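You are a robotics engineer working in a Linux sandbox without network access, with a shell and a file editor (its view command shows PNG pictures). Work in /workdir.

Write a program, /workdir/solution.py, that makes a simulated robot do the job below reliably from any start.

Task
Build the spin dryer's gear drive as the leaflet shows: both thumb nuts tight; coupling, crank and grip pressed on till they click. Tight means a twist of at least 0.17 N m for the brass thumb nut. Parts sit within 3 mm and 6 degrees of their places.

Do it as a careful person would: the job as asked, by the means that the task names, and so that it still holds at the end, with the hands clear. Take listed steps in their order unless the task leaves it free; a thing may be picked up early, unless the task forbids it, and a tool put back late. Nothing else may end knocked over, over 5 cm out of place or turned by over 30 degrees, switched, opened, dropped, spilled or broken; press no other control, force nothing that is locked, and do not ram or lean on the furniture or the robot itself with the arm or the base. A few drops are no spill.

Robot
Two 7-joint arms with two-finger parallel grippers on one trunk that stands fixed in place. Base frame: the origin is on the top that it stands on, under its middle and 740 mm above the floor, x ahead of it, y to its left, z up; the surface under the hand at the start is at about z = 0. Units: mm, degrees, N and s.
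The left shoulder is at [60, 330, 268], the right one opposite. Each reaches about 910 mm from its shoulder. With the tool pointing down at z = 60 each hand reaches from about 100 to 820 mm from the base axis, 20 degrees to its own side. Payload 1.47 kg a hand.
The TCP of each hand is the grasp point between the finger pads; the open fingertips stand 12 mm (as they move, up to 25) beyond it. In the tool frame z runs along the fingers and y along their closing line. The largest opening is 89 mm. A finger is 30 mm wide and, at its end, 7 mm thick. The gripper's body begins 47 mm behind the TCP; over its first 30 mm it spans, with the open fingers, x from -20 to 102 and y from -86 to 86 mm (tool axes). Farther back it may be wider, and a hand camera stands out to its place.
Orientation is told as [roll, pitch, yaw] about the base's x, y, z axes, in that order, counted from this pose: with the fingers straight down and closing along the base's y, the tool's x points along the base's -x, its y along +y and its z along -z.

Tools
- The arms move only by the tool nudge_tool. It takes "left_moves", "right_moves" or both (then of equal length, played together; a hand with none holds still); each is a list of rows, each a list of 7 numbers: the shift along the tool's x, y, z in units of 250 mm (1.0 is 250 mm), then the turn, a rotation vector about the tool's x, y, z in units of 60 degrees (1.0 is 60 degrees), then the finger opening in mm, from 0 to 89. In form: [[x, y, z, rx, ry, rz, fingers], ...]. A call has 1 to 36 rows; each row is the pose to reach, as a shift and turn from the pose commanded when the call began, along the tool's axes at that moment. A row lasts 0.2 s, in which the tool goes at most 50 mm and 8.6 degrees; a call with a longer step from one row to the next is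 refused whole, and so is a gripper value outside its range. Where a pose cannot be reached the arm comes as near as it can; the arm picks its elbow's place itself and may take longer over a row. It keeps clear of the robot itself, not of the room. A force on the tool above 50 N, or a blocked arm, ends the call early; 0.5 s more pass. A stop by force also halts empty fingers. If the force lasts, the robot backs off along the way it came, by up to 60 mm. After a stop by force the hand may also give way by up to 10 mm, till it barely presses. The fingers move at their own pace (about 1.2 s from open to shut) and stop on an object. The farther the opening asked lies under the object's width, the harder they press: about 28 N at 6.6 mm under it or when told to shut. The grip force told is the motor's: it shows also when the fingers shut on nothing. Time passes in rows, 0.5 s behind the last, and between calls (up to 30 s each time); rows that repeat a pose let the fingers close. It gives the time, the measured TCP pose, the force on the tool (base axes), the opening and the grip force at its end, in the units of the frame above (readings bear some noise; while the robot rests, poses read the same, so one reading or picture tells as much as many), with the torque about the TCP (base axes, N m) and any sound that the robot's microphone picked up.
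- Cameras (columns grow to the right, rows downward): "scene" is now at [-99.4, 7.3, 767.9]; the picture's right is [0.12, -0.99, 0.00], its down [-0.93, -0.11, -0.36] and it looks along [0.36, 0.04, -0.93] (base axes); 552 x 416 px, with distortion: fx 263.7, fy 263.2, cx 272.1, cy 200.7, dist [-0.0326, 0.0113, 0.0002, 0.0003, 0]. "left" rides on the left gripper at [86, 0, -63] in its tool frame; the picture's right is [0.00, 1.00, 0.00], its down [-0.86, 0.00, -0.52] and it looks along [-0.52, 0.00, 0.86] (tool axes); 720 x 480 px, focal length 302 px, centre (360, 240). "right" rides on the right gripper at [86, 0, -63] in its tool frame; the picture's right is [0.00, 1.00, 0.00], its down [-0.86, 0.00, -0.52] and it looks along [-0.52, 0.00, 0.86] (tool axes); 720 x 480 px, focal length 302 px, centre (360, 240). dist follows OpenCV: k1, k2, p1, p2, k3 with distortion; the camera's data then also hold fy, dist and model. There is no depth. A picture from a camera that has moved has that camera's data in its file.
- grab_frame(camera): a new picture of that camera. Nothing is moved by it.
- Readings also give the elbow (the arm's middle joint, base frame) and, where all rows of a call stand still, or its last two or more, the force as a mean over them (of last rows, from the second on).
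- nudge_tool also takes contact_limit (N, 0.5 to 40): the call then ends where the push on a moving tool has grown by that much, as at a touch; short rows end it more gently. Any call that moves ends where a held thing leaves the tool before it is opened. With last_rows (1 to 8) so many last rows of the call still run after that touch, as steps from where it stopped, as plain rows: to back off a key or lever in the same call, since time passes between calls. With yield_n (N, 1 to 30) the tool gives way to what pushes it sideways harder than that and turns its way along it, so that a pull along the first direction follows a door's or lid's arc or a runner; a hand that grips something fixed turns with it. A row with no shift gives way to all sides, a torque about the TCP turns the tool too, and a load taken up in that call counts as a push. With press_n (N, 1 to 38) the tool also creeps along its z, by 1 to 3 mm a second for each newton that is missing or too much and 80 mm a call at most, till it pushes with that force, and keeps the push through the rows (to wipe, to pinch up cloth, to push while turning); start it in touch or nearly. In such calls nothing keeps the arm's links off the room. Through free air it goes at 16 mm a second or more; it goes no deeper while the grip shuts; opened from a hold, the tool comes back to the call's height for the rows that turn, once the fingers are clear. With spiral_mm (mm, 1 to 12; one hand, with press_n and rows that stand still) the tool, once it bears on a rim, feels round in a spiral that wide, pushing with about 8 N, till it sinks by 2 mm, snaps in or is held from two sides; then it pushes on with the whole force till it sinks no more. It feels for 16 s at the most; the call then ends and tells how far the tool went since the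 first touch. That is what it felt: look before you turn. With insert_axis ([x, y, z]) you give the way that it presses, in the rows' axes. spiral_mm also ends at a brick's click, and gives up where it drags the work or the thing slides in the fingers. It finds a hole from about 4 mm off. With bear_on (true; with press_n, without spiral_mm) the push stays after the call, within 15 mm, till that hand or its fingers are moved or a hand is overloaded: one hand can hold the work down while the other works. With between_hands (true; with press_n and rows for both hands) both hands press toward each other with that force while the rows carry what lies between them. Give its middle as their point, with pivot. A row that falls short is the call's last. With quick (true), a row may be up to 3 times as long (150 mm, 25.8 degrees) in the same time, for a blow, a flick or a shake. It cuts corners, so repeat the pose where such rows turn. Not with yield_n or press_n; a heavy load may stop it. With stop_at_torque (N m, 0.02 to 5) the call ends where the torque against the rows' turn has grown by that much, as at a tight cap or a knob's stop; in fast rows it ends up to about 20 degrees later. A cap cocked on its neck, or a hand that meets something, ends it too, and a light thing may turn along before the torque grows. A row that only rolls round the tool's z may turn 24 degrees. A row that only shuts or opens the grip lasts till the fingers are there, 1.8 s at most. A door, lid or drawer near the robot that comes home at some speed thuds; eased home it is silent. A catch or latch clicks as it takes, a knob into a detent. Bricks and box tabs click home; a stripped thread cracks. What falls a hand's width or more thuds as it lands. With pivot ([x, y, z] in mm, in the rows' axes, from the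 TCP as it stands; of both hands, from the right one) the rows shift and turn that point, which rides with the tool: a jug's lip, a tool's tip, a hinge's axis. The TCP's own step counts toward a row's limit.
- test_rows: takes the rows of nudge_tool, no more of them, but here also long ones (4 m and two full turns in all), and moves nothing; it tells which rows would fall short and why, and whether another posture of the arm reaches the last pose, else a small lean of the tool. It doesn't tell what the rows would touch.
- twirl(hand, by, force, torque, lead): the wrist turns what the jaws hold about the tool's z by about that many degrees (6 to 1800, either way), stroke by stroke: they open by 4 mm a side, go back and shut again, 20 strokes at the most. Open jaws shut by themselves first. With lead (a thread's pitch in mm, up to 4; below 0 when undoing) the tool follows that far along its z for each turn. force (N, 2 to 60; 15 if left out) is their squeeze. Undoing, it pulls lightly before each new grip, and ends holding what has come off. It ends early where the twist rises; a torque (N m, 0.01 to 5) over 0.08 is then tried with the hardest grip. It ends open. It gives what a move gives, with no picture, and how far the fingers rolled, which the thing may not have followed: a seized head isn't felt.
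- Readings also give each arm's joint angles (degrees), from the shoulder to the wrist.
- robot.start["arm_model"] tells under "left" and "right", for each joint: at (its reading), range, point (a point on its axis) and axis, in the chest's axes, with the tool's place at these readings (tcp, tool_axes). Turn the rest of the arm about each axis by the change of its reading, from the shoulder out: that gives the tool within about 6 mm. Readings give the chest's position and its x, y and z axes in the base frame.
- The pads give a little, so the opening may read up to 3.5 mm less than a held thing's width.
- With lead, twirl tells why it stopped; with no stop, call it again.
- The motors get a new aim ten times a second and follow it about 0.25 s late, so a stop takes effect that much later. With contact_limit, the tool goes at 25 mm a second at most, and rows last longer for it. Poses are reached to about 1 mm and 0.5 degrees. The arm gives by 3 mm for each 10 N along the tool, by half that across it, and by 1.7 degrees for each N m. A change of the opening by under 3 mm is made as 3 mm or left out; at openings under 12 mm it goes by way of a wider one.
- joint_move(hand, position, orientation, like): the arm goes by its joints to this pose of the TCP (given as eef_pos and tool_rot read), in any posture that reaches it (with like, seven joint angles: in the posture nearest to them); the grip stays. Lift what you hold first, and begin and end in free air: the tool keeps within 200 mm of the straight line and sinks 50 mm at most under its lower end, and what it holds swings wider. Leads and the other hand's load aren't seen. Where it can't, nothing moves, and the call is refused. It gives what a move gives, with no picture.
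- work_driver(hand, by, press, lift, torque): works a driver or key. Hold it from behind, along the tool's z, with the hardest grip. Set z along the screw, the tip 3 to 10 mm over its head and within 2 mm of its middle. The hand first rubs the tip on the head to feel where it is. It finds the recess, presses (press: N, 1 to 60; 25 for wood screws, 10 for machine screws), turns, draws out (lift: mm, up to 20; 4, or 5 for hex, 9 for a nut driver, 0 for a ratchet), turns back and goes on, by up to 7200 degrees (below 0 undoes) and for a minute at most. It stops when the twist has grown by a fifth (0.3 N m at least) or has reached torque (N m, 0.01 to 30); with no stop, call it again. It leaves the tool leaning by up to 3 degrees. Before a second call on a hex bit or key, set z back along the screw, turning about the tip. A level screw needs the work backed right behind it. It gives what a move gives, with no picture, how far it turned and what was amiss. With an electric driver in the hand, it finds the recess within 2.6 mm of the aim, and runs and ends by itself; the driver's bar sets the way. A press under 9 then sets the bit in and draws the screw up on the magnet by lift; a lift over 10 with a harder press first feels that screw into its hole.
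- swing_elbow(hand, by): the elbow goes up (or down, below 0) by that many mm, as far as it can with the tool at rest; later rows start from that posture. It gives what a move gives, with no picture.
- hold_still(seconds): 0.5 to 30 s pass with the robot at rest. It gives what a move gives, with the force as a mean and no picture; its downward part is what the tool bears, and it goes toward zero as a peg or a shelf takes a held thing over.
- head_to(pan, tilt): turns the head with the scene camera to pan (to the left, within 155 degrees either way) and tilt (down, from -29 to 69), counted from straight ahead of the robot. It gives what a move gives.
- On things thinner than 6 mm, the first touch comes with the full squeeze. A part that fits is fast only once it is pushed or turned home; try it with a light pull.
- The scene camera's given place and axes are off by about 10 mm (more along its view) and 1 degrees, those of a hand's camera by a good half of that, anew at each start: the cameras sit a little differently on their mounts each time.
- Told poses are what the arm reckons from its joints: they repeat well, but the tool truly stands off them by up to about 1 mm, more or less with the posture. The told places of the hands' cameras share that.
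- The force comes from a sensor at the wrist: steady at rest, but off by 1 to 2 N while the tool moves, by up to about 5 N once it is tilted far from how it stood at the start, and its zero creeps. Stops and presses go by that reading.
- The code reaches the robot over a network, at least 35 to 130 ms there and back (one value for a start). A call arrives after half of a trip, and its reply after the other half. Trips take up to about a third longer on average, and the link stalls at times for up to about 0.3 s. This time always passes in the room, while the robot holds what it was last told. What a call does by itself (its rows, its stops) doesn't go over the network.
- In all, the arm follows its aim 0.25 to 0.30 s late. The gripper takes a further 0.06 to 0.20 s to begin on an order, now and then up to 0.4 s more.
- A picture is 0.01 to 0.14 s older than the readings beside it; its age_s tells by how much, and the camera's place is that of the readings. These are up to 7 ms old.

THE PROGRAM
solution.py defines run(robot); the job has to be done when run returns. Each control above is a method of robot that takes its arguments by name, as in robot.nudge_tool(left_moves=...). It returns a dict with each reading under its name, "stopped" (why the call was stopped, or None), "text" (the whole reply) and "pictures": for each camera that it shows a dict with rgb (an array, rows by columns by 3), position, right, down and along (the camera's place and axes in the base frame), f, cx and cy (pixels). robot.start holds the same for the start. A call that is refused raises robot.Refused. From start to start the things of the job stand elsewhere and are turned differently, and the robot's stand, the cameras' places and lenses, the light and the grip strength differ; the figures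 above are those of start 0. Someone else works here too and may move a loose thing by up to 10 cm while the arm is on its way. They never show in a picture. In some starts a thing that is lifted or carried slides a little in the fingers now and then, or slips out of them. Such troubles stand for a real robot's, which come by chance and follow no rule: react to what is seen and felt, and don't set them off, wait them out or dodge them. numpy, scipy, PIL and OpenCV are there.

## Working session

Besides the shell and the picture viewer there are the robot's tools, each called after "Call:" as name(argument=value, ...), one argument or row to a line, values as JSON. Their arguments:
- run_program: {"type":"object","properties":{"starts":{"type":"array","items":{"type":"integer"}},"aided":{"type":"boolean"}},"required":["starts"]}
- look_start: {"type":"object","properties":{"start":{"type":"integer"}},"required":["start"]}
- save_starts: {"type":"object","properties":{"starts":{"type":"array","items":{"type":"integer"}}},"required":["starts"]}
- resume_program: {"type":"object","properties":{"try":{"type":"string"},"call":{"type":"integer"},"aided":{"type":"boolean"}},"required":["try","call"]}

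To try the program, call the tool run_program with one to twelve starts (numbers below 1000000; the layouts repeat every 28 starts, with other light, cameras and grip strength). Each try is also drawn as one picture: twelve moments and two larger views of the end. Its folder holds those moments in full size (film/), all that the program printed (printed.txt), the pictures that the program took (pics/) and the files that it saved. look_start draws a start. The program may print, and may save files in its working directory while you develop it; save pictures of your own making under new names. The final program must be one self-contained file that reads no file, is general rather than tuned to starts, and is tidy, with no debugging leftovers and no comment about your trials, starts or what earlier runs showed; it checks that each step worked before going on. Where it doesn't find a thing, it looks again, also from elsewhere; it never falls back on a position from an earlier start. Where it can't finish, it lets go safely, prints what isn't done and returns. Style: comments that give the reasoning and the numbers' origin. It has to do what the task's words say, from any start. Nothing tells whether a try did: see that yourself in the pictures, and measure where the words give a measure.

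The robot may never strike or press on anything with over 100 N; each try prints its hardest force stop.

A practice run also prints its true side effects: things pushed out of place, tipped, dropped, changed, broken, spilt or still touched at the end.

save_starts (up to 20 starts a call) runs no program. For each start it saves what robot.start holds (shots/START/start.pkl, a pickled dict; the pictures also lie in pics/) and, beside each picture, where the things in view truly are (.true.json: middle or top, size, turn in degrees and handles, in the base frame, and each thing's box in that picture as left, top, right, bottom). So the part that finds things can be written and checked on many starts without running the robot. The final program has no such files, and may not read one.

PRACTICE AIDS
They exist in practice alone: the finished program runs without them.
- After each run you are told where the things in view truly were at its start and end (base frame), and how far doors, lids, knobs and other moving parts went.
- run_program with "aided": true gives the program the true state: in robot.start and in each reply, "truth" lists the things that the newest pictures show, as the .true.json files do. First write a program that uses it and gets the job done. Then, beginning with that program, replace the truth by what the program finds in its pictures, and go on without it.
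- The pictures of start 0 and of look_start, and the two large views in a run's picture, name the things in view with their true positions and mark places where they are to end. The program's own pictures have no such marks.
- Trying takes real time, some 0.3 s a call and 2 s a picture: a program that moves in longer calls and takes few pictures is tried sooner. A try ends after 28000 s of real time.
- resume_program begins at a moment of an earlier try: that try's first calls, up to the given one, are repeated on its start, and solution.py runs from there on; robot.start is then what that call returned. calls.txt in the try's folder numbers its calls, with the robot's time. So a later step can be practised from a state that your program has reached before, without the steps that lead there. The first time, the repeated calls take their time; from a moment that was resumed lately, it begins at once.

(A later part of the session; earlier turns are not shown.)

View /workdir/dev/v.png

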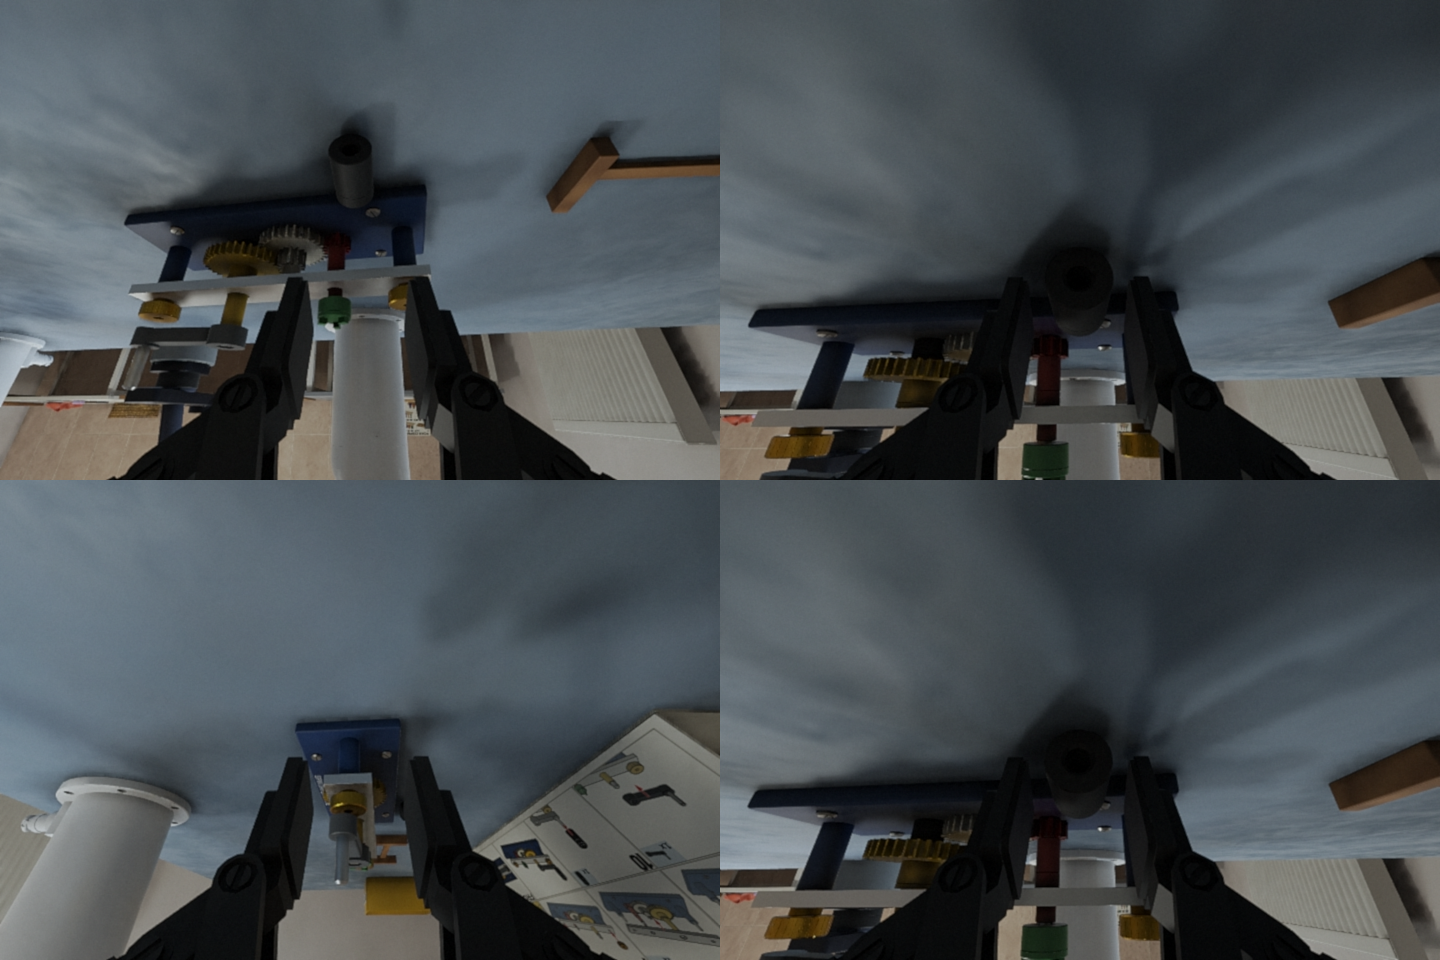

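```bash
cd /workdir && wc -l src/*.py && cat src/h_handling.py
```

```text
   143 src/a_geometry.py
   148 src/b_things.py
   159 src/c_vision.py
   271 src/d_room.py
   226 src/e_arm.py
   281 src/f_bench.py
   246 src/g_search.py
   361 src/h_handling.py
   441 src/i_fitting.py
    10 src/y_run.py
  2286 total

# ---------------------------------------------------------------------------------------------
# Taking parts up and setting them down
# ---------------------------------------------------------------------------------------------

def rest_for(kind, G):
    """How a part held at G is let go: upright, or so that it tips upright, or else on its side with the hand on top."""
    back, lean = -G[:3, 2], 180 - tilt(G)
    if lean < 72:  # beyond that the wrist would meet the top
        return np.eye(4)
    sides = [T for T in kind.rests if 10 < tilt(T) < 170]
    if lean < 72 + kind.rights or not sides:
        T = turn(z=heading(back)) @ turn(y=-min(lean - 55, kind.rights)) @ turn(z=-heading(back))
        return shift(z=-carry(T, kind.body.points)[:, 2].min()) @ T
    if kind.round:
        return sides[0] @ turn(z=90 - heading(back))
    return max(sides, key=lambda T: T[2, :3] @ back)


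def finger_corners(width):
    """The middles of the fingers' corners, which are rounded by 4 mm."""
    return box((-12, 12), (-width / 2 - 7, width / 2 + 7), fingertip(width) - np.array([4, 50]))


def hovering(rest, G, width):
    """That pose, raised as far as the fingers at G need to stay off the top."""
    return shift(z=max(0, 5.5 - carry(rest @ G, finger_corners(width))[:, 2].min())) @ rest


def grasps(part, lay, width, low, top, at=0.0, leans=(0, -25, 25, -45, 45), asides=(0,)):
    """For a hold on a part that lies so: its width, the tool poses in the part's frame, and their drawbacks."""
    round, holds, drawbacks = part.kind.round or at == CRANK_ARM, [], []
    if tilt(lay) < 10:
        ways = itertools.product(range(0, 360, 15 if round else 180), leans)
    else:  # the fingers are to close about level
        sides = (0, 180) if abs(lay[2, 1]) < 0.75 else ()
        if round:
            sides = range(0, 360, 15) if tilt(lay) > 170 else heading(lay[2]) + np.array([0, 180])
        ways = [(side, heading((lay @ turn(z=side))[2, [2, 0]]) + lean)
                for side in sides for lean in range(-70, 71, 7)]
    tip, bulk = fingertip(width), hand_balls(width + 16)
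    bulk = bulk[bulk[:, 3] > 15]
    slides = box(np.arange(-20, 21), [0], np.arange(-10, 30, 0.5) - tip)
    corners = slides[:, None] + finger_corners(width)
    axis = np.linspace([at, 0, low], [at, 0, top], 40)
    axis = axis[part.body.distance(axis + [0, width / 2 - 1.5, 0]) < 0]  # not the nut's neck
    # A part much shorter than a finger is wide can only be turned over if it is let go a little above the top.
    stubby = part.kind.round and top < 15 and tilt(lay) > 10
    for side, lean in ways:
        F = shift(at, 0, (low + top) / 2) @ turn(z=side) @ turn(y=lean) @ TOOL_DOWN
        rest = rest_for(part.kind, F)
        # Slide the fingers in their plane till the pads cover the most of the hold's length.
        own, lying, resting = (carry(T @ F, corners)[..., 2].min(1) for T in (np.eye(4), lay, rest))
        drop = np.maximum(5.5 - resting, 0)
        free = (lying >= 5.5) & (drop <= 7 * stubby)
        if not stubby and (tilt(rest) < 10 or part.kind.pitch or at):  # keep off the gear or the crank's arm
            free &= own > low + 3.99
        x, _, z = np.moveaxis(carry(inv(F), axis) - slides[:, None], -1, 0)
        cover = ((abs(x) < 12) & (z < tip - 2) & (z > tip - 45)).mean(1) * free
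        merit = cover - 0.005 * abs(slides[:, 0]) - 0.03 * drop
        # Beside the white gear, the spacer has to be held by the pads' edge.
        for aside in (*asides, -7, 7) if part.key == "spacer" and lean == 0 else asides:
            k = np.argmax(merit - 9 * abs(slides[:, 0] - slides[merit.argmax(), 0] - aside))
            G = F @ shift(*slides[k])
            if cover[k] > 0.2 and all((carry(T @ G, bulk[:, :3])[:, 2] > bulk[:, 3] + 3).all()
                                      for T in (lay, shift(z=drop[k]) @ rest)):
                holds.append(G)
                still_tilted = min(tilt(rest) / 5, 16) * (tilt(lay) < 170)
                drawbacks.append(6 * (1 - cover[k]) + min(abs(wrap(lean)), 60) / 30 + still_tilted + drop[k] / 3 + abs(aside) / 2)
    return width, np.reshape(holds, (-1, 4, 4)), np.array(drawbacks)


def endwise_grasps(part, lay, asides):
    """The same with the fingers closing along a lying part's axis; they serve to lay it down elsewhere."""
    x, low, top = CRANK_WEB if part.key == "crank" else (0, 0, part.body.points[:, 2].max())
    width, holds, drawbacks = top - low, [], []
    for side, lean, aside in itertools.product((-90, 90), (0, -20, 20, -40, 40), asides):
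        G = shift(x, 0, (low + top) / 2) @ turn(z=heading(lay[2]) + lean) @ turn(y=-90) @ turn(z=side) @ shift(aside)
        to_top = (carry(lay @ G, finger_corners(width))[:, 2].min() - 5.5) / -(lay @ G)[2, 2]
        holds.append(G @ shift(z=min(to_top, 10 - fingertip(width))))
        drawbacks.append(18 + abs(lean) / 10 + abs(aside) / 2)
    return width, np.array(holds), np.array(drawbacks)


def all_grasps(part, cramped):
    """Every family of grasps for a part as it lies; where it is cramped, also with the pads' edges."""
    kind, families, asides = part.kind, [], (0, -6, 6, -11, 11) if cramped else (0,)
    spare = kind.spare_holds if cramped or part.fallen or part.key == "crank" else ()
    floor = carry(part.pose, part.body.points)[:, 2].min()  # a fallen part may lie on something flat
    for lay in [part.pose] + [shift(z=-floor) @ part.pose] * bool(part.fallen and floor > 3):
        families += [grasps(part, lay, *hold, asides=asides) for hold in (kind.hold, *spare)]
        if cramped and tilt(lay) < 10:
            families.append(grasps(part, lay, *kind.hold, leans=(-12, 12, -35, 35, -55, 55), asides=asides))
        if abs(tilt(lay) - 90) < (15 if kind.mark else 45):
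            families.append(endwise_grasps(part, lay, asides))
    return [family for family in families if len(family[1])]


def touch_points(part, way):
    """Points on top of a part, from just short of its middle to 10 mm along that way, where it is as high."""
    middles = np.array([(lump.min(0) + lump.max(0)) / 2 for lump in part.body.lumps])
    middle = carry(part.pose, middles[norm(middles - part.body.middle, axis=1).argmin()])
    plumbs = [middle + ahead * way / norm(way) + box([0], [0], np.arange(60)) for ahead in (-3, 0, 10)]
    tops = [top for plumb in plumbs for top in plumb[part.body.distance(carry(inv(part.pose), plumb)) < 0][-1:]]
    return [top for top in tops if top[2] >= tops[0][2] - 1]


def touches(point):
    """Tool poses in which the shut fingertips touch a point from above; a leaning hand does so with its lower edge."""
    poses, tips = [], box((-12, 12), (-3.5, 3.5), [fingertip(0) - 4])
    for a, lean, roll in itertools.product(range(0, 360, 20), (0, 20, 35, 50), (0, 90, 180, 270)):
        T = turn(z=a) @ turn(y=lean) @ turn(z=roll) @ TOOL_DOWN
        corners = carry(T, tips)
        poses.append(shift(*point + [0, 0, 4] - corners[corners[:, 2] < corners[:, 2].min() + 1].mean(0)) @ T)
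    return poses


def mouth_agrees(view, T):
    """1 if the grip's end that faces the camera bears its pose out, -1 if not: only its foot has a dark hole."""
    eye, length = carry(inv(T), view.eye), KINDS["grip"].body.points[:, 2].max()
    end = np.clip(eye[2], 0, length)
    hole, face = (view.colours(view.project(carry(T, [ring(r, end + z) for z in range(-3, 4)]))).mean(2) for r in (2, 6.5))
    # The hole is under a quarter as bright as the face round it, but from a glancing angle its lit wall shows.
    dark = (np.median(hole, 1) < np.percentile(face, 25, axis=1) / 2).any()
    if abs(eye[2] - end) < (0.2 if dark else 0.4) * norm(eye):
        return 0
    return 1 if dark == (end == 0) else -1


def true_place(view, part, T, others):
    """Teeth and double rims can hold a fit a few millimetres off, so try it from all round and in every spin."""
    pitch = part.kind.pitch
    spins = np.arange(0, pitch - 1, min(pitch / 3, 15)) if pitch else [0]
    fits = [view.fit(part.telling, shift(*offset) @ T @ turn(z=a), [2, 2, 0, 0, 0, 4], others=others, reach=3)
            for a in spins for offset in [(0, 0, 0), *ring(2, 0, n=6), *ring(4, 0, n=10)]]
    return max(fits, key=lambda U: view.support(part.telling, U, others))


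def true_holes(view, T, others):
    """Shift the bridge till its holes fit the picture: along its length, either way round, and onto or off its rest."""
    body, fits = KINDS["bridge"].body, []
    heights = {round(T[2, 3], 1), *(rest[2, 3] for rest in KINDS["bridge"].rests if tilt(T) < 1)}
    for z, aside in itertools.product(heights, (0, -12, 12)):
        side = view.fit(body, shift(z=z - T[2, 3]) @ T @ shift(y=aside), [3, 3, 0, 0, 0, 4], others=others, reach=10)
        U = max((side @ shift(x) @ turn(z=a) for x in range(-100, 101) for a in (0, 180)),
                key=lambda U: view.support(HOLES, U, others))
        fits.append(view.fit(body, U, [2, 1, 0, 0, 0, 1], others=others, reach=4))
    return max(fits, key=lambda U: view.support(HOLES, U, others))


class Handler(Lookout):
    def come_over(self, arm, goal):
        self.travel(arm, goal, self.RISE)
        arm.clear_z = arm.pose[2, 3]

    def leave(self, arm):
        """Rise from the work; an empty hand lets go of whatever it is shut on."""
        if arm.clear_z is not None:
            if not arm.load and arm.asked == 0:
                arm.set_fingers(arm.opening + 8)
            arm.line(above(arm.pose, max(arm.clear_z - arm.pose[2, 3], 0)), mm=15)
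            arm.clear_z = None
        self.feel_load(arm)

    def feel_load(self, arm):
        if arm.load and arm.opening < 3:
            part, arm.load = arm.load[0], None
            part.lose(arm.pose[:3, 3], fallen=True)
            raise Trouble(f"the {part.kind.name} slipped out of the fingers")

    def doubt(self, part):
        """Have a part looked for anew; after several false sightings the search goes on instead of starting over."""
        circled = part.circled if len(part.trail) > 2 else []
        self.mirages.append((part.key, part.pose[:3, 3]))
        part.lose(part.pose[:3, 3])
        part.circled = circled

    def find_again(self, view, part, first):
        """Measure a part anew, at first from above and then from between the fingers; if it isn't there, it is lost."""
        others, middle = self.things([part]), shift(*carry(part.pose, part.body.middle))
        offsets = [(0, 0, 0), *ring(9, 0, n=8 * first)]  # a sighting from afar can be off by a centimetre

        def merit(T):
            return view.support(part.body, T, others) * (1 + 0.6 * mouth_agrees(view, T) if part.key == "grip" else 1)

        def fitted(guess):
            T = max((view.fit(part.body, shift(*offset) @ guess, [3, 3, 0, 0, 0, 4], middle, others, reach=10 if first else 6)
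                     for offset in offsets), key=merit)
            return true_place(view, part, T, others)

        T = fitted(part.pose)
        if first and part.kind.two_ended and (part.fallen or part.key == "grip"):
            # From some sides its ends look alike, so all close looks vote on them.
            U = fitted(part.body.flipped(part.pose, 1))
            part.axis_votes += merit(T) * T[:3, 2] + 0.96 * merit(U) * U[:3, 2]
            T = max(T, U, key=lambda one: one[:3, 2] @ part.axis_votes)
        if part.telling is HOLES and first:
            T = true_holes(view, T, others)
        # Between the fingers it lies in their shadow.
        if view.match(part.telling, T, others) < self.THERE * (1 if first else 0.8):
            self.doubt(part)
            raise Trouble(f"the {part.kind.name} is not where it was")
        self.settle(part, T)

    def reach_for(self, arm, part, goal, opening, looks=2):
        """Bring the hand to goal by a part, corrected by a look from above and one from there."""
        arm.set_fingers(opening)
        self.come_over(arm, goal)
        for k in range(looks):
            before = part.pose
            self.find_again(arm.look(), part, first=k == 0)
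            idle_spin = heading((inv(part.pose) @ before)[:, 0]) if part.kind.round else 0
            change = part.pose @ turn(z=idle_spin) @ inv(before)
            if norm(turn_of(change)) > 12 or norm((change @ goal - goal)[:2, 3]) > 15:
                raise Trouble(f"the {part.kind.name} lies otherwise than it seemed")
            goal = change @ goal
            arm.go(goal, mm=5, contact_limit=8)
        return goal

    def take(self, arm, part, G, width, opening):
        goal = self.reach_for(arm, part, part.pose @ G, opening)
        arm.set_fingers(0)
        if not -3.5 < arm.opening - width < 2:  # the pads give a little
            part.lose(part.pose[:3, 3], fallen=True)
            raise Blocked(f"the fingers missed the {part.kind.name}")
        # Shutting has pushed the part to the middle between the pads.
        T = arm.pose @ shift(y=-(inv(arm.pose) @ goal)[1, 3]) @ inv(arm.pose) @ part.pose
        view = arm.look()
        T = view.fit(part.body, T, [1, 1, 0, 0, 0, 2], shift(*arm.pose[:3, 3]), self.things([part]), reach=4)
        arm.load, part.lay, part.attempts, part.trail = (part, inv(view.tool) @ T), T, 0, []
        part.lose(T[:3, 3])
        arm.line(above(arm.pose, 12), mm=3, contact_limit=15)  # ten times the heaviest part's weight
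        self.feel_load(arm)
        if arm.stopped:
            arm.load, part.fallen = None, True
            raise Blocked(f"the {part.kind.name} is caught")
        self.leave(arm)

    def regard_load(self, arm, view):
        """Measure how the part sits in the fingers, for it may have slid or swung between the pads.

        One picture can't tell a shift along the line of sight, so only a shift by its weight is allowed.
        """
        part, held = arm.load
        pads = framed(turn(z=heading(view.tool[:, 1]) - 90), view.tool @ shift(z=15))

        def fitted(down, swing):
            guess = pads @ shift(z=-down) @ turn(y=swing) @ inv(pads) @ view.tool @ held
            T = view.fit(part.body, guess, [0, 0.2, 2, 0, 5 * bool(swing), 0], pads, reach=4)
            return view.match(part.body, T) - 0.08 * bool(down) - 0.08 * bool(swing), T

        plumb = part.kind.round and tilt(view.tool @ held) < 10  # then its weight doesn't swing it
        swings = [0] if plumb else (0, -14, -7, -2, 2, 7, 14)
        T = max((fitted(down, swing) for down in (0, -6, -3, 3, 6, 9, 12) for swing in swings), key=lambda one: one[0])[1]
        arm.load = part, inv(view.tool) @ T
        return T

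    def spots(self, part, sides):
        """Poses on the top, free all round and in easy reach of these arms."""
        cells = self.room.cells[::6, ::6].reshape(-1, 3) + [0, 0, 8]
        low = np.min([body.distance(carry(inv(T), cells)) for body, T in self.things([part])], axis=0)
        tall = np.min([self.room.distance(cells), 2 * self.room.inside(self.room.edges, cells)]
                      + [body.distance(cells) for body, _ in STAND], axis=0)
        here = part.last_place if part.pose is None else part.pose[:3, 3]
        way = sum(norm((cells - end)[:, :2], axis=1) for end in (here, self.base.pose[:3, 3]))
        worth = np.minimum(low - min(part.body.radius, 40), 50) + np.minimum(tall, 140) / 2 - way / 25
        for at in part.stations[1:]:  # if it has been moved in vain, other places get their turn
            worth -= 25 * (norm(cells - at, axis=1) < 70)
        for side in sides:
            worth -= np.maximum(abs(norm((cells - SHOULDER[side])[:, :2], axis=1) - 470) - 150, 0)
            worth -= 100 * self.cut_off(side, swing_to(side, cells))
        poses = []
        for _ in range(4):
            best = cells[np.argmax(worth)]
            worth[norm(cells - best, axis=1) < 90] = -np.inf
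            poses += [shift(*best[:2]) @ turn(z=a) @ shift(*-part.body.middle[:2]) for a in range(0, 360, 36)]
        bulk = part.body.filling(200)
        return np.array([T for T in poses if self.room.distance(carry(T, bulk)).min() > 25
                         and gap(part.body, T, self.things([part]) + STAND) > 10] or poses)

    def next_holds(self, part, rest, side):
        """A width and a few tool poses by which a part that rests so would best be taken next."""
        if tilt(rest) < 10:
            width, holds, _ = grasps(part, rest, *part.kind.hold, leans=[0])
        else:
            families = [grasps(part, rest, *hold) for hold in (part.kind.hold, *part.kind.spare_holds)]
            width, holds, drawbacks = min(families, key=lambda family: family[2].min(initial=99))
            holds = holds[drawbacks < drawbacks.min() + 5]
        return width, holds[::max(1, len(holds) // 5)]

    def set_down(self, arm, fit_side):
        """Set the load down where the arm of fit_side can take it better."""
        part, held = arm.load
        rest, spots = rest_for(part.kind, inv(held)), self.spots(part, {arm.side, fit_side})
        places, lay = spots @ rest, rest if tilt(rest) > 60 else np.eye(4)
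        width, holds = self.next_holds(part, lay, fit_side)
        onward = self.rate(fit_side, [T @ lay @ G for T in spots for G in holds], width + 16).reshape(len(spots), -1).max(1)
        worth = self.rate(arm.side, [hovering(T, inv(held), arm.opening) @ inv(held) for T in places], arm.opening + 16)
        if worth.max() <= 0:
            raise Trouble(f"there is no place for the {part.kind.name}")
        merit = np.minimum(worth, onward.clip(0, 16)) + worth / 10 - norm((places - self.base.pose)[:, :2, 3], axis=1) / 150
        self.put(arm, places[np.argmax(np.where(worth > 0, merit, -np.inf))])

    def put(self, arm, place):
        """Lower the load till it touches. If it then tips, or sat otherwise than thought, it has to be looked for."""
        part = arm.load[0]

        def goal(up=0):
            return shift(z=up) @ hovering(place, inv(arm.load[1]), arm.opening) @ inv(arm.load[1])

        self.come_over(arm, goal())
        for up, speed, force in (20, 5, 6), (6, 4, 6), (-8, 1.5, 3):
            arm.line(goal(up), mm=speed, degrees=4, contact_limit=force)
            self.feel_load(arm)
            if arm.stopped:
                break
            if up == 20:
                self.regard_load(arm, arm.look())
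        part.pose, part.trail, part.stations = place, [], part.stations + [place[:3, 3]]
        if abs((arm.pose - goal())[2, 3]) > 4 or 5 < tilt(place) < 60:
            part.lose(place[:3, 3], fallen=True)
        arm.load = None
        arm.set_fingers(arm.opening + 16)
        self.leave(arm)

    def ways_out(self, part):
        """The three least crowded ways for a part to slide, each with its crowding."""
        bulk, things = carry(part.pose, part.body.filling(150)), self.things([part]) + STAND

        def crowding(way):
            gaps = np.min([body.distance(carry(inv(T), bulk + way)) for body, T in things], axis=0)
            return np.exp(-np.minimum(gaps, self.room.distance(bulk + way) - 20).clip(-10) / np.array([[3], [15]])).mean(1)

        ways = ring(35, 0, n=24)
        costs = [crowding(way)[1] + sum(crowding(way * share)[0] for share in (0.25, 0.5, 0.75, 1)) for way in ways]
        if part.kind.round and abs(tilt(part.pose) - 90) < 15:  # it rolls, and the fingertips soon run off it
            ways *= 0.4
        return [(ways[k], costs[k]) for k in np.argsort(costs)[:3]]

    def drag(self, part):
        """Slide a part that no hand can get round out into the open, under the shut fingertips."""
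        ways = self.ways_out(part)
        for top in touch_points(part, ways[0][0]):
            goals = touches(top)
            choices = [(min(worth, 10) / cost * -T[2, 2], side, T, way) for way, cost in ways for side in self.arms
                       for T, worth in zip(goals, np.minimum(*(self.rate(side, shift(*end) @ goals, 0, [part])
                                                               for end in (0 * way, way))))]
            merit, side, goal, way = max(choices, key=lambda choice: choice[0])
            if merit > 0:
                break
        else:
            self.shunned.clear()
            self.doubt(part)
            raise Trouble(f"no hand can get at the {part.kind.name}")
        arm = self.arms[side]
        self.reach_for(arm, part, above(goal, 14), 0, looks=1)
        arm.line(above(arm.pose, -20), mm=1.5, contact_limit=2)
        # The fingertips hold better on a part than the part does on the top, where it slides at a third of the push.
        arm.play([shift(*way * share) @ arm.pose for share in np.linspace(0, 1, 12)], press_n=3)
        part.lose(top + way, fallen=True)
        self.leave(arm)
```

```bash
cd /workdir && cat src/g_search.py
```

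```text
# ---------------------------------------------------------------------------------------------
# Looking round
# ---------------------------------------------------------------------------------------------

class Lookout(Bench):
    SURE = 0.27  # the least score of a sighting that counts
    THERE = 0.33  # the least share of its edges by which a thing is known again from close by

    def __init__(self, robot):
        super().__init__(robot)
        balls = [arm_balls(side, arm.joints, self.hand(arm)) for side, arm in self.arms.items()]
        self.first_balls = np.vstack([b[0][0] for b in balls]), np.concatenate([b[1] for b in balls])
        self.surveyed = False
        self.unscouted = np.ones_like(self.room.height)  # falls for each cell that has been looked at for free room
        self.range = 130  # how far from its last places a part is expected; it grows while searches fail
        self.mirages = []  # (key, place) of sightings that a close look did not bear out

    def robot_mask(self, view, arm=None):
        """The pixels that the robot takes up in a picture of that arm's camera, or the scene's."""
        mask = np.uint8(view.cover(view.hiding + STAND))
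        for one in self.arms.values():
            middles, radii = arm_balls(one.side, one.joints, self.hand(one))
            depths = (middles[0] - view.eye) @ view.pose[:3, 2]
            for pixel, r, depth in list(zip(view.project(middles[0]), radii, depths))[:WRIST.start if one is arm else None]:
                if depth > 1.2 * r and np.abs(pixel).max() < 3000:
                    cv2.circle(mask, tuple(map(int, pixel)), int(1.1 * r * view.f[0] / depth), 1, -1)
        return mask > 0

    def study(self, arm, picture=None):
        """A hand camera's picture, with the free room and the tints worked out."""
        view = arm.look(picture)
        view.blind = self.robot_mask(view, arm)
        self.room.find_top(view)
        self.room.learn(view)
        self.chart()
        view.tints = tints(view)
        return view

    def scan_scene(self, picture=None):
        picture = picture or self.robot.grab_frame(camera="scene")["pictures"]["scene"]
        view = View(picture, told_pose(picture))
        view.blind = self.robot_mask(view)
        self.room.find_top(view)
        self.room.learn(view)
        self.chart()

    def chart(self):
        if not self.surveyed:  # later, slanting views would only blur the outline
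            self.room.outline(self.first_balls)
        self.room.chart(self.things() + STAND)

    def spot(self, view, parts):
        """(score, key, pose) of what a picture shows of these parts, apart from the other things."""
        others = self.things(but=parts)
        if any(p.key == "bridge" for p in parts):
            others = [thing for thing in others if thing[0] is not REST]

        def where(point):
            return self.room.inside(self.room.edges, point) > -10 and norm(point - view.eye) < 680

        return [(score, key, T) for key, odds in {p.key: 0.9 if p.fallen else 0.75 for p in parts}.items()
                for score, T in sightings(view, key, view.blind, where, odds)
                if score > self.SURE and not overlaps(KINDS[key].body, T, others)]

    def assign(self, seen, parts):
        """Give each of these parts its best sighting at a place of its own; return those that have none."""
        taken, left = [], list(parts)
        # The crank's hub by itself looks much like the spacer, so a larger thing counts for more.
        for _, key, T in sorted(seen, key=lambda one: -one[0] * KINDS[one[1]].body.radius ** 0.25):
            alike = [p for p in left if p.key == key]
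            if alike and not overlaps(KINDS[key].body, T, taken):
                part = min(alike, key=lambda p: 0 if p.last_place is None else norm(p.last_place - T[:3, 3]))
                self.settle(part, T)
                taken.append((part.body, T))
                left.remove(part)
        return left

    def settle(self, part, T):
        either_way_up = part.key in ("spacer", "bridge")
        part.pose = part.body.flipped(T, 0) if either_way_up and tilt(T) > 100 else T
        if part.key == "bridge" and part.lay is None and T[2, 3] > 10:
            self.rest = [(REST, shift(z=-T[2, 3]) @ T)]

    def credit(self, key, T):
        """A sighting counts half where one has been wrong before, and nothing in the leaflet or the bins."""
        if self.surveyed and self.room.distance(carry(T, KINDS[key].body.middle)) < -5:
            return 0
        return 0.5 if any(key == k and norm(T[:3, 3] - at) < 15 for k, at in self.mirages) else 1

    def viewpoints(self):
        """Cells on the top, and tool poses high over them with how well each would show each cell."""
        cells = self.room.cells[::8, ::8].reshape(-1, 3)
        cells, points = cells[self.room.inside(self.room.edges, cells) > -100] + [0, 0, 10], []
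        for side, arm in self.arms.items():
            poses = [shift(*SHOULDER[side][:2]) @ turn(z=a) @ shift(reach, 0, z) @ turn(z=yaw) @ TOOL_DOWN
                     for a in range(-180, 180, 20) for reach in (280, 400, 520, 640) for z in (240, 330)
                     for yaw in range(0, 360, 60)]
            poses = [T for T in poses if self.room.inside(self.room.edges, T[:3, 3]) > 30
                     and self.room.inside(self.room.walls, carry(T, [(0, 0, 0), arm.camera[:3, 3]])).min() > 130]
            for T, q, reached in zip(poses, *postures(side, poses)):
                if reached:
                    x, y, depth = carry(inv(T @ arm.camera), cells).T
                    # The picture spans 1.19 by 0.79 to each side; the fingers fill its lower middle.
                    shown = (abs(x) < 1.05 * depth) & (y > -0.68 * depth) & (y < np.where(abs(x) > 0.75 * depth, 0.6, 0.08) * depth)
                    points.append((arm, T, q, shown * np.clip((640 - norm([x, y, depth], axis=0)) / 200, 0, 1)))
        return cells, points

    def search(self, views=()):
        """Look from one place after another till all missing parts are found."""
        held = [arm.load[0] for arm in self.arms.values() if arm.load]
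        missing = [p for p in [self.base] + self.parts if p.pose is None and p not in held]
        cells, points = self.viewpoints()
        unseen, seen = np.ones(len(cells)), []
        for _ in range(16):
            for part in missing:
                part.pose = None
            for view in views:
                seen += [(score * self.credit(key, T), key, T) for score, key, T in self.spot(view, missing)]
            left = self.assign([one for one in seen if one[0] > self.SURE], missing)
            self.chart()
            if not left:
                self.range = 130
                return
            # A moved or fallen part is near its last place; at first the parts lie round the middle.
            likely = sum(1 / (1 + (norm((cells - at)[:, :2], axis=1) / (self.range if p.trail else 450)) ** 3)
                         for p in left for at in p.trail or [self.room.middle])
            likely *= unseen * (self.room.inside(self.room.edges, cells) > 0)
            arm, shown = self.go_to_look(points, cells, likely)
            unseen *= 1 - 0.9 * shown
            views = [self.study(arm)]
        self.range *= 3
        raise Trouble("not found: " + ", ".join(p.kind.name for p in left))

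    def scout(self):
        """Look at what is still unseen round the parts and the shoulders, for the arms need room there."""
        cells, points = self.viewpoints()
        places = [T[:2, 3] for _, T in self.things()] + [at[:2] for at in SHOULDER.values()]
        near = np.interp(np.min([norm(cells[:, :2] - at, axis=1) for at in places], axis=0), [200, 400], [1, 0])
        for _ in range(4):
            likely = near * self.unscouted[self.room.index(cells)] * (self.room.distance(cells + [0, 0, 220]) < 0)
            if max(point[3] @ likely for point in points) < 8:
                return
            arm, shown = self.go_to_look(points, cells, likely)
            self.unscouted[self.room.index(cells)] *= 1 - 0.9 * shown
            self.study(arm)

    def take_post(self, arm, pose):
        """Go to a place to look from. Half open, the fingers hide the least."""
        self.travel(arm, pose)
        if abs(arm.opening - 50) > 10:
            arm.set_fingers(50)

    def go_to_look(self, points, cells, likely):
        """Take a free hand to the viewpoint that shows the most of the likely cells."""
        choices = []
        for arm, T, q, shown in sorted(points, key=lambda point: -point[3] @ likely):
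            if not arm.load and self.air(arm.side, q, self.hand(arm)).min() > 20:
                eye = (T @ arm.camera)[:3, 3]
                shown = shown * ~np.any([body.hides(eye, cells, 15) for body, _ in STAND], axis=0)
                choices.append((shown @ likely / (1 + np.abs(q - arm.joints)[:6].max() / 300), arm, T, shown))
                if len(choices) == 80:
                    break
        for _, arm, T, shown in sorted(choices, key=lambda choice: -choice[0]):
            try:
                self.take_post(arm, T)
                return arm, shown
            except Trouble:
                continue
        raise Trouble("no hand can get anywhere to look")

    def circle(self, place):
        """Pictures of a place from up to four sides."""
        poses = [shift(*place[:2], z) @ turn(z=yaw) @ shift(-back) @ TOOL_DOWN
                 for yaw in range(0, 360, 30) for z, back in ((170, 50), (240, 20))]
        choices = [(arm, T, q) for side, arm in self.arms.items()
                   for T, q, worth in zip(poses, postures(side, poses)[0], self.rate(side, poses, 50)) if worth > 10]
        views = []
        while choices and len(views) < 4:
            choices.sort(key=lambda choice: distance(choice[2], choice[0].joints) + choice[1][2, 3])
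            arm, T, _ = choices.pop(0)
            try:
                self.take_post(arm, T)
            except Trouble:
                continue
            views.append(self.study(arm))
            choices = [choice for choice in choices if choice[1][:3, 0] @ T[:3, 0] < 0.3]
        if len(views) < 2:
            raise Trouble("there is no room to look from several sides")
        for view in views:  # the leaflet shows the parts' tints too
            view.blind |= self.room.distance(view.at_height(np.indices(view.size).T, 0)) < 0
        self.regard_rest(views)
        return views

    def regard_rest(self, views):
        """Measure the bridge's rest anew if these pictures show it, for a falling part can push it aside."""
        others = [thing for thing in self.things() if thing[0] is not REST]
        for _, T in self.rest:
            fits = [views[0].fit(REST, shift(*offset) @ T, [5, 5, 0, 0, 0, 8], others=others, reach=15, also=views[1:])
                    for offset in [(0, 0, 0), *ring(12, 0, n=6), *ring(24, 0, n=12)]]
            T = max(fits, key=lambda U: sum(view.support(REST, U, others) for view in views))
            if np.mean([view.match(REST, T, others) for view in views]) > self.THERE:
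                self.rest = [(REST, T)]

    def survey(self):
        self.scan_scene(self.robot.start["pictures"]["scene"])
        views = [self.study(arm, self.robot.start["pictures"][side]) for side, arm in self.arms.items()]
        for arm in self.arms.values():
            arm.set_fingers(50)  # narrower fingers hide less, and need less room
        try:
            self.search(views)
        except Trouble:  # a missing part is looked for again when its turn comes
            if self.base.pose is None:
                self.search()
        self.scan_scene()
        self.scout()
        self.surveyed = True
        self.find_sectors()
        self.look_at_base()

    def look_at_base(self):
        """Measure the base from close by; only its pins tell its two ends apart."""
        poses = [shift(*self.base.pose[:2, 3], 150) @ turn(z=yaw) @ shift(x=20) @ TOOL_DOWN
                 for yaw in heading(self.base.pose[:, 0]) + np.array([60, 90, 120, 240, 270, 300])]
        choices = [(worth, side, T) for side, arm in self.arms.items()
                   for worth, T in zip(self.rate(side, poses, arm.opening), poses)]
        for _, side, T in sorted(choices, key=lambda choice: -choice[0])[:6]:
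            try:
                self.travel(self.arms[side], T)
            except Trouble:
                continue
            view, others = self.arms[side].look(), self.things([self.base])
            U = view.fit(BASE, self.base.pose, [5, 5, 0, 0, 0, 3], others=others, reach=15)
            ends = [view.fit(FITTINGS, U @ turn(z=a), [1, 1, 0, 0, 0, 1], others=others) for a in (0, 180)]
            pins = [view.match(PINS, U, others) for U in ends]
            if max(pins) > min(pins) + 0.1:
                self.base.pose = ends[np.argmax(pins)]
                return
        raise Trouble("the base can't be made out")


def overlaps(body, T, things):
    """Whether a body stands where one of these things is."""
    middles = carry(T, [v.mean(0) for v in body.lumps])
    return any(other.distance(carry(inv(U), middles)).min() < 3
               or body.distance(carry(inv(T) @ U, [v.mean(0) for v in other.lumps])).min() < 3 for other, U in things)
```

```bash
cd /workdir && cat src/c_vision.py; cat dev/g20.py dev/g21.py dev/looks.py
```

```text
# ---------------------------------------------------------------------------------------------
# Matching bodies to pictures by their edges
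# ---------------------------------------------------------------------------------------------

def told_pose(picture):
    T = shift(*picture["position"])
    T[:3, :3] = Rotation.from_matrix(np.array([picture[k] for k in ("right", "down", "along")]).T).as_matrix()
    return T


class View:
    """One picture, taken from pose."""

    def __init__(self, picture, pose, hiding=()):
        self.rgb = picture["rgb"]
        self.image = cv2.GaussianBlur(self.rgb.astype(np.float32), (0, 0), 0.6)
        self.pose = pose
        self.eye = self.pose[:3, 3]
        self.f = np.array([picture["f"], picture.get("fy", picture["f"])])
        self.centre = np.array([picture["cx"], picture["cy"]]) - 0.5  # pixel middles are whole
        self.dist = picture.get("dist")
        self.size = np.array(self.rgb.shape[1::-1])
        self.hiding = list(hiding)  # (body, pose) of what the hand itself puts into the picture

    def project(self, points):
        C = (points - self.eye) @ self.pose[:3, :3]
        p = C[..., :2] / np.maximum(C[..., 2:], 1.0)
        if self.dist is not None:
            r2 = np.minimum((p * p).sum(-1, keepdims=True), 2.5)
            p = p * (1 + self.dist[0] * r2 + self.dist[1] * r2 ** 2)
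        return p * self.f + self.centre

    def shows(self, pixels, border=3):
        return ((pixels > border) & (pixels < self.size - 1 - border)).all(-1)

    def colours(self, pixels):
        p = pixels.astype(np.float32)
        return cv2.remap(self.image, p[..., 0], p[..., 1], cv2.INTER_LINEAR,
                         borderMode=cv2.BORDER_REPLICATE)

    def contour(self, body, T, others=(), step=2.0):
        """Points on the body's visible edges, about step pixels apart, with their image normals."""
        starts, ends = [], []
        for k, lump in enumerate(body.solids + body.rims):
            if k < len(body.solids):
                flat = self.project(carry(T, lump)).astype(np.float32)
                lump = lump[cv2.convexHull(flat, returnPoints=False)[:, 0]]
            starts.append(lump)
            ends.append(np.roll(lump, -1, 0))
        A, B = np.vstack(starts), np.vstack(ends)
        along = self.project(carry(T, B)) - self.project(carry(T, A))
        length = norm(along, axis=1) + 1e-9
        run = np.r_[0, np.cumsum(np.minimum(length, 1000))]
        at = np.arange(step / 2, run[-1], step)
        k = np.searchsorted(run, at) - 1
        own = A[k] + (B - A)[k] * ((at - run[k]) / np.diff(run)[k])[:, None]
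        normals = (along[:, ::-1] * [1, -1] / length[:, None])[k]
        points = carry(T, own)
        seen = self.shows(self.project(points))
        eye = carry(inv(T), self.eye)
        seen[seen] = ~body.hides(eye, 2 * own[seen] - eye if body.matt else own[seen], -0.12)
        for other, U in self.hiding + list(others):
            back = inv(U)
            seen[seen] = ~other.hides(carry(back, self.eye), carry(back, points[seen]), 0.7)
        return points[seen], normals[seen]

    def edges(self, pixels, normals, reach):
        """The offset of the strongest near edge along each normal, and its strength from 0 to 1."""
        t = np.arange(-reach - 1, reach + 1.01, 0.5)
        line = pixels[:, None] + t[None, :, None] * normals[:, None]
        sideways = normals[:, None, ::-1] * [-1, 1]
        profile = sum(self.colours(line + s * sideways) for s in (-0.8, 0, 0.8)) / 3
        g = norm(profile[:, 2:] - profile[:, :-2], axis=2)
        t = t[2:-2]
        peak = (g[:, 1:-1] >= g[:, :-2]) & (g[:, 1:-1] > g[:, 2:])
        k = np.argmax(peak * g[:, 1:-1] * np.exp(-(t / reach) ** 2), axis=1)
        a, b, c = (g[np.arange(len(g)), k + i] for i in range(3))
        offset = t[k] + 0.25 * (a - c) / np.minimum(a - 2 * b + c, -1e-6)
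        return offset, np.where(peak.any(1), np.clip(b / 12, 0, 1), 0)  # 12 grey levels: beyond grain

    def agreement(self, body, T, others):
        """For points on the body's visible edges, from 0 to 1: how well the picture bears them out."""
        points, normals = self.contour(body, T, others)
        if len(points) < 10:
            return np.zeros(1)
        offset, strength = self.edges(self.project(points), normals, 2.0)
        return strength * np.exp(-(offset / 0.8) ** 2)

    def match(self, body, T, others=()):
        return float(self.agreement(body, T, others).mean())

    def support(self, body, T, others=()):
        """The same by length instead of by share, beyond what chance gives."""
        return float((self.agreement(body, T, others) - 0.15).sum())

    def misfit(self, group, others, width, nudges):
        """For points on the edges of a group: how each small motion moves them, where the picture has them, how clearly."""
        found = [self.contour(b, U, [*others, *group[:k], *group[k + 1:]]) for k, (b, U) in enumerate(group)]
        points, normals = (np.vstack(column) for column in zip(*found))
        if not len(points):
            return np.zeros((0, len(nudges))), [], []
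        pixels = self.project(points)
        moves = [((self.project(carry(nudge, points)) - pixels) * normals).sum(1) for nudge in nudges]
        return np.transpose(moves), *self.edges(pixels, normals, width)

    def fit(self, body, T, sigma, frame=None, others=(), riders=(), reach=6, also=()):
        """The pose near T in which the body's edges lie on those in this picture, and in the views also.

        sigma tells how far it may be shifted and turned along the axes of frame (0: not at all).
        others stand in the way, riders move with it, and reach is the first search width in pixels.
        """
        frame = shift(*T[:3, 3]) if frame is None else frame
        sigma = np.array(sigma, float)
        free = np.nonzero(sigma)[0]
        x = np.zeros(6)

        def motion(x):
            return frame @ shift(*x[:3]) @ turn(*x[3:]) @ inv(frame)

        for width in [w for w in (30, 25, 20, 15, 10, 6, 4, 3, 2, 1.5, 1.5) if w <= reach]:
            now = motion(x)
            group = [(b, now @ U) for b, U in [(body, T), *riders]]
            nudges = [motion(x + 0.01 * np.eye(6)[k]) @ inv(now) for k in free]
            found = [view.misfit(group, others, width, nudges) for view in (self, *also)]
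            moves, offset, strength = (np.concatenate(column) for column in zip(*found))
            J = moves / 0.01
            step = np.zeros(len(free))
            for power in (1, 1, 1, 2, 2, 2):  # edges that don't agree count less and less
                w = strength / (1 + ((offset - J @ step) / (width / 4)) ** 2) ** power
                step = np.linalg.solve(J.T @ (J * w[:, None]) + np.diag(sigma[free] ** -2),
                                       J.T @ (w * offset) - x[free] / sigma[free] ** 2)
            x[free] += step
        return motion(x) @ T

    def outline(self, body, T):
        """The body's convex lumps as polygons in the picture."""
        return [cv2.convexHull(self.project(carry(T, v)).astype(np.float32))[:, 0] for v in body.lumps]

    def cover(self, things):
        """The pixels that these (body, pose) take up."""
        polygons = [p for body, T in things for p in self.outline(body, T)]
        return filled(polygons, self.size) > 0

    def at_height(self, pixel, z):
        """Where a pixel's line of sight passes that height (for the hand cameras: no distortion)."""
        ray = (pixel - self.centre) / self.f @ self.pose[:3, :2].T + self.pose[:3, 2]
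        return self.eye + ray * (z - self.eye[2]) / np.minimum(ray[..., 2:], -1e-3)


def filled(polygons, size):
    mask = np.zeros(size[::-1], np.uint8)
    for p in polygons:
        cv2.fillConvexPoly(mask, np.clip(p * 16, -1e6, 1e6).round().astype(np.int32), 1, shift=4)
    return mask


def disc(width):
    return cv2.getStructuringElement(cv2.MORPH_ELLIPSE, (width, width))
# g20.py key [n random priors] [stride offset]: close looks from the logged prior and from random ones
exec(open('/workdir/dev/looks.py').read())
key=sys.argv[1]; R=int(sys.argv[2]); stride,off=map(int,sys.argv[3:5]) if len(sys.argv)>3 else (1,0)
rng=np.random.default_rng(1); stat={True:[],False:[]}; t0=time.time(); cnt=0
for o in [o for o in looks(key) if not (os.environ.get('SECOND') and o['first'])][off::stride]:
    v,b,q,T=bench(o,key); true=carry(T,q.body.middle)-o['err']; there=norm(o['err'])<9 and abs(tilt(T)-o['tilt'])<25
    prior=shift(*-o['d'])@T; out=[]
    good=shift(*-o['err'][:2])@T
    priors=[prior]+[shift(*rng.normal(0,4 if o['first'] else 1,2))@good@turn(z=rng.uniform(0,360)*q.kind.round*o['first']) for _ in range(R*there)]
    for U in priors:
        q.pose=U; q.axis_votes=np.zeros(3); b.rest=[]; b.settle(q,U); cnt+=1
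        try: b.find_again(v,q,o['first'])
        except Trouble: out.append('gone'); e=np.array([99,0,0]); m=0
        else:
            e=carry(q.pose,q.body.middle)-true; m=v.match(HOLES if key=='bridge' else q.body,q.pose,b.things([q])); out.append(('ok' if norm(e[:2])<2.8 else f'BAD{e.round()}')+' %.2f'%m)
        if there: stat[o['first']].append((norm(e[:2]),m))
    if any(x.startswith('ok')!=there and (there or x!='gone') for x in out): print(' ',o['name'],'first' if o['first'] else 'second','there' if there else f"ABSENT{o['err']}",'t%g'%o['tilt'],out,flush=True)
for k,s in [o for o in stat.items() if o[1]]:
    s=np.array(s); ok=s[:,0]<2.8
    print(key,'first' if k else 'second',len(s),'bad',(~ok&(s[:,0]<90)).sum(),'gone',(s[:,0]>90).sum(),'err %.2f'%s[ok,0].mean(),'match',np.percentile(s[ok,1],[0,5,50]).round(2))
print('%.2f s each'%((time.time()-t0)/cnt))
# close looks where the part has been moved away by 20..90 mm: how often is it taken to be there?
exec(open('/workdir/dev/looks.py').read())
rng=np.random.default_rng(1)
for key in sys.argv[1:]:
    stat={True:[],False:[]}; L=list(looks(key,'runs/04*')); L=[L[i] for i in rng.permutation(len(L))[:36]]
    for o in L:
        v,b,q,T=bench(o,key); b.THERE=0; r=rng.uniform(20,60); a=rng.uniform(0,7)
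        U=shift(r*np.cos(a),r*np.sin(a))@T
        q.pose=U; q.axis_votes=np.zeros(3); b.settle(q,U); b.find_again(v,q,o['first'])
        if norm(carry(q.pose,q.body.middle)-carry(T,q.body.middle))>6: stat[o['first']].append(v.match(HOLES if key=='bridge' else q.body,q.pose,b.things([q])))
    print(key,'first',np.sort(stat[True])[::-1][:5],len(stat[True]),'second',np.sort(stat[False])[::-1][:5],len(stat[False]),flush=True)
# recorded looks with their truth: for key, kind in ('first','second','load','shut')
import glob,pickle,time,sys,os,json,re
from PIL import Image
for _f in sorted(glob.glob(os.environ.get('SRC','/workdir/src')+'/[a-y]_*.py')): exec(compile(open(_f).read(),_f,'exec'))
exec(open('/workdir/dev/draw.py').read())
np.set_printoptions(precision=2,suppress=True,linewidth=170)
def load(p):
    d=pickle.load(open(p,'rb')); pic=dict(rgb=d['rgb'],f=302.,cx=360,cy=240)
    js=glob.glob(os.path.dirname(p)+'/pics/*_%s.json'%d['side'])
    if js:
        j=json.load(open(js[0])); pic.update({k:j[k] for k in('f','cx','cy') if k in j})
    v=View(pic,d['pose'],[(fingers(d['opening'][d['side']=='right']),d['tool'])]); v.tool=d['tool']; return v,d
class B(Handler):
    def __init__(s): s.rest=[];s.planned=[];s.mirages=[]
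def looks(key,pattern='runs/0[34]*'):
    for f in sorted(glob.glob('/workdir/'+pattern+'/log.txt')):
        n=0;k=0
        for l in open(f):
            if l.startswith('#'): n=int(l.split()[0][1:])
            elif l.startswith(('TAKE','DRAG')): k=0
            elif l.startswith('  seen'):
                k+=1
                m=re.search(r' d \[(.*?)\] m(\S+) TRUTH d\[(.*)\] y(\S+) t(\S+)',l); p=os.path.dirname(f)+f'/{n:03d}_{key}_seen.pkl'
                if l.split()[1]==key and m and os.path.exists(p):
                    yield dict(p=p,name=f.split('/')[-2].replace('_start','.')+':%03d'%n,first=k==1,d=np.array(m[1].split(),float),m=float(m[2]),err=np.array(m[3].split(),float),yaw=float(m[4]),tilt=float(m[5]),gone='None' in l)
def bench(o,key):
    v,d=load(o['p']); b=B(); b.base=Part('base'); b.parts=[Part(k) for k in ORDER]
    for q,(k,T,pl) in zip([b.base]+b.parts,d['all']): q.pose=T
    T=d['items'][0]; q=min((q for q in b.parts if q.key==key),key=lambda q:5 if q.pose is None else norm(q.pose-T))
    return v,b,q,T
```

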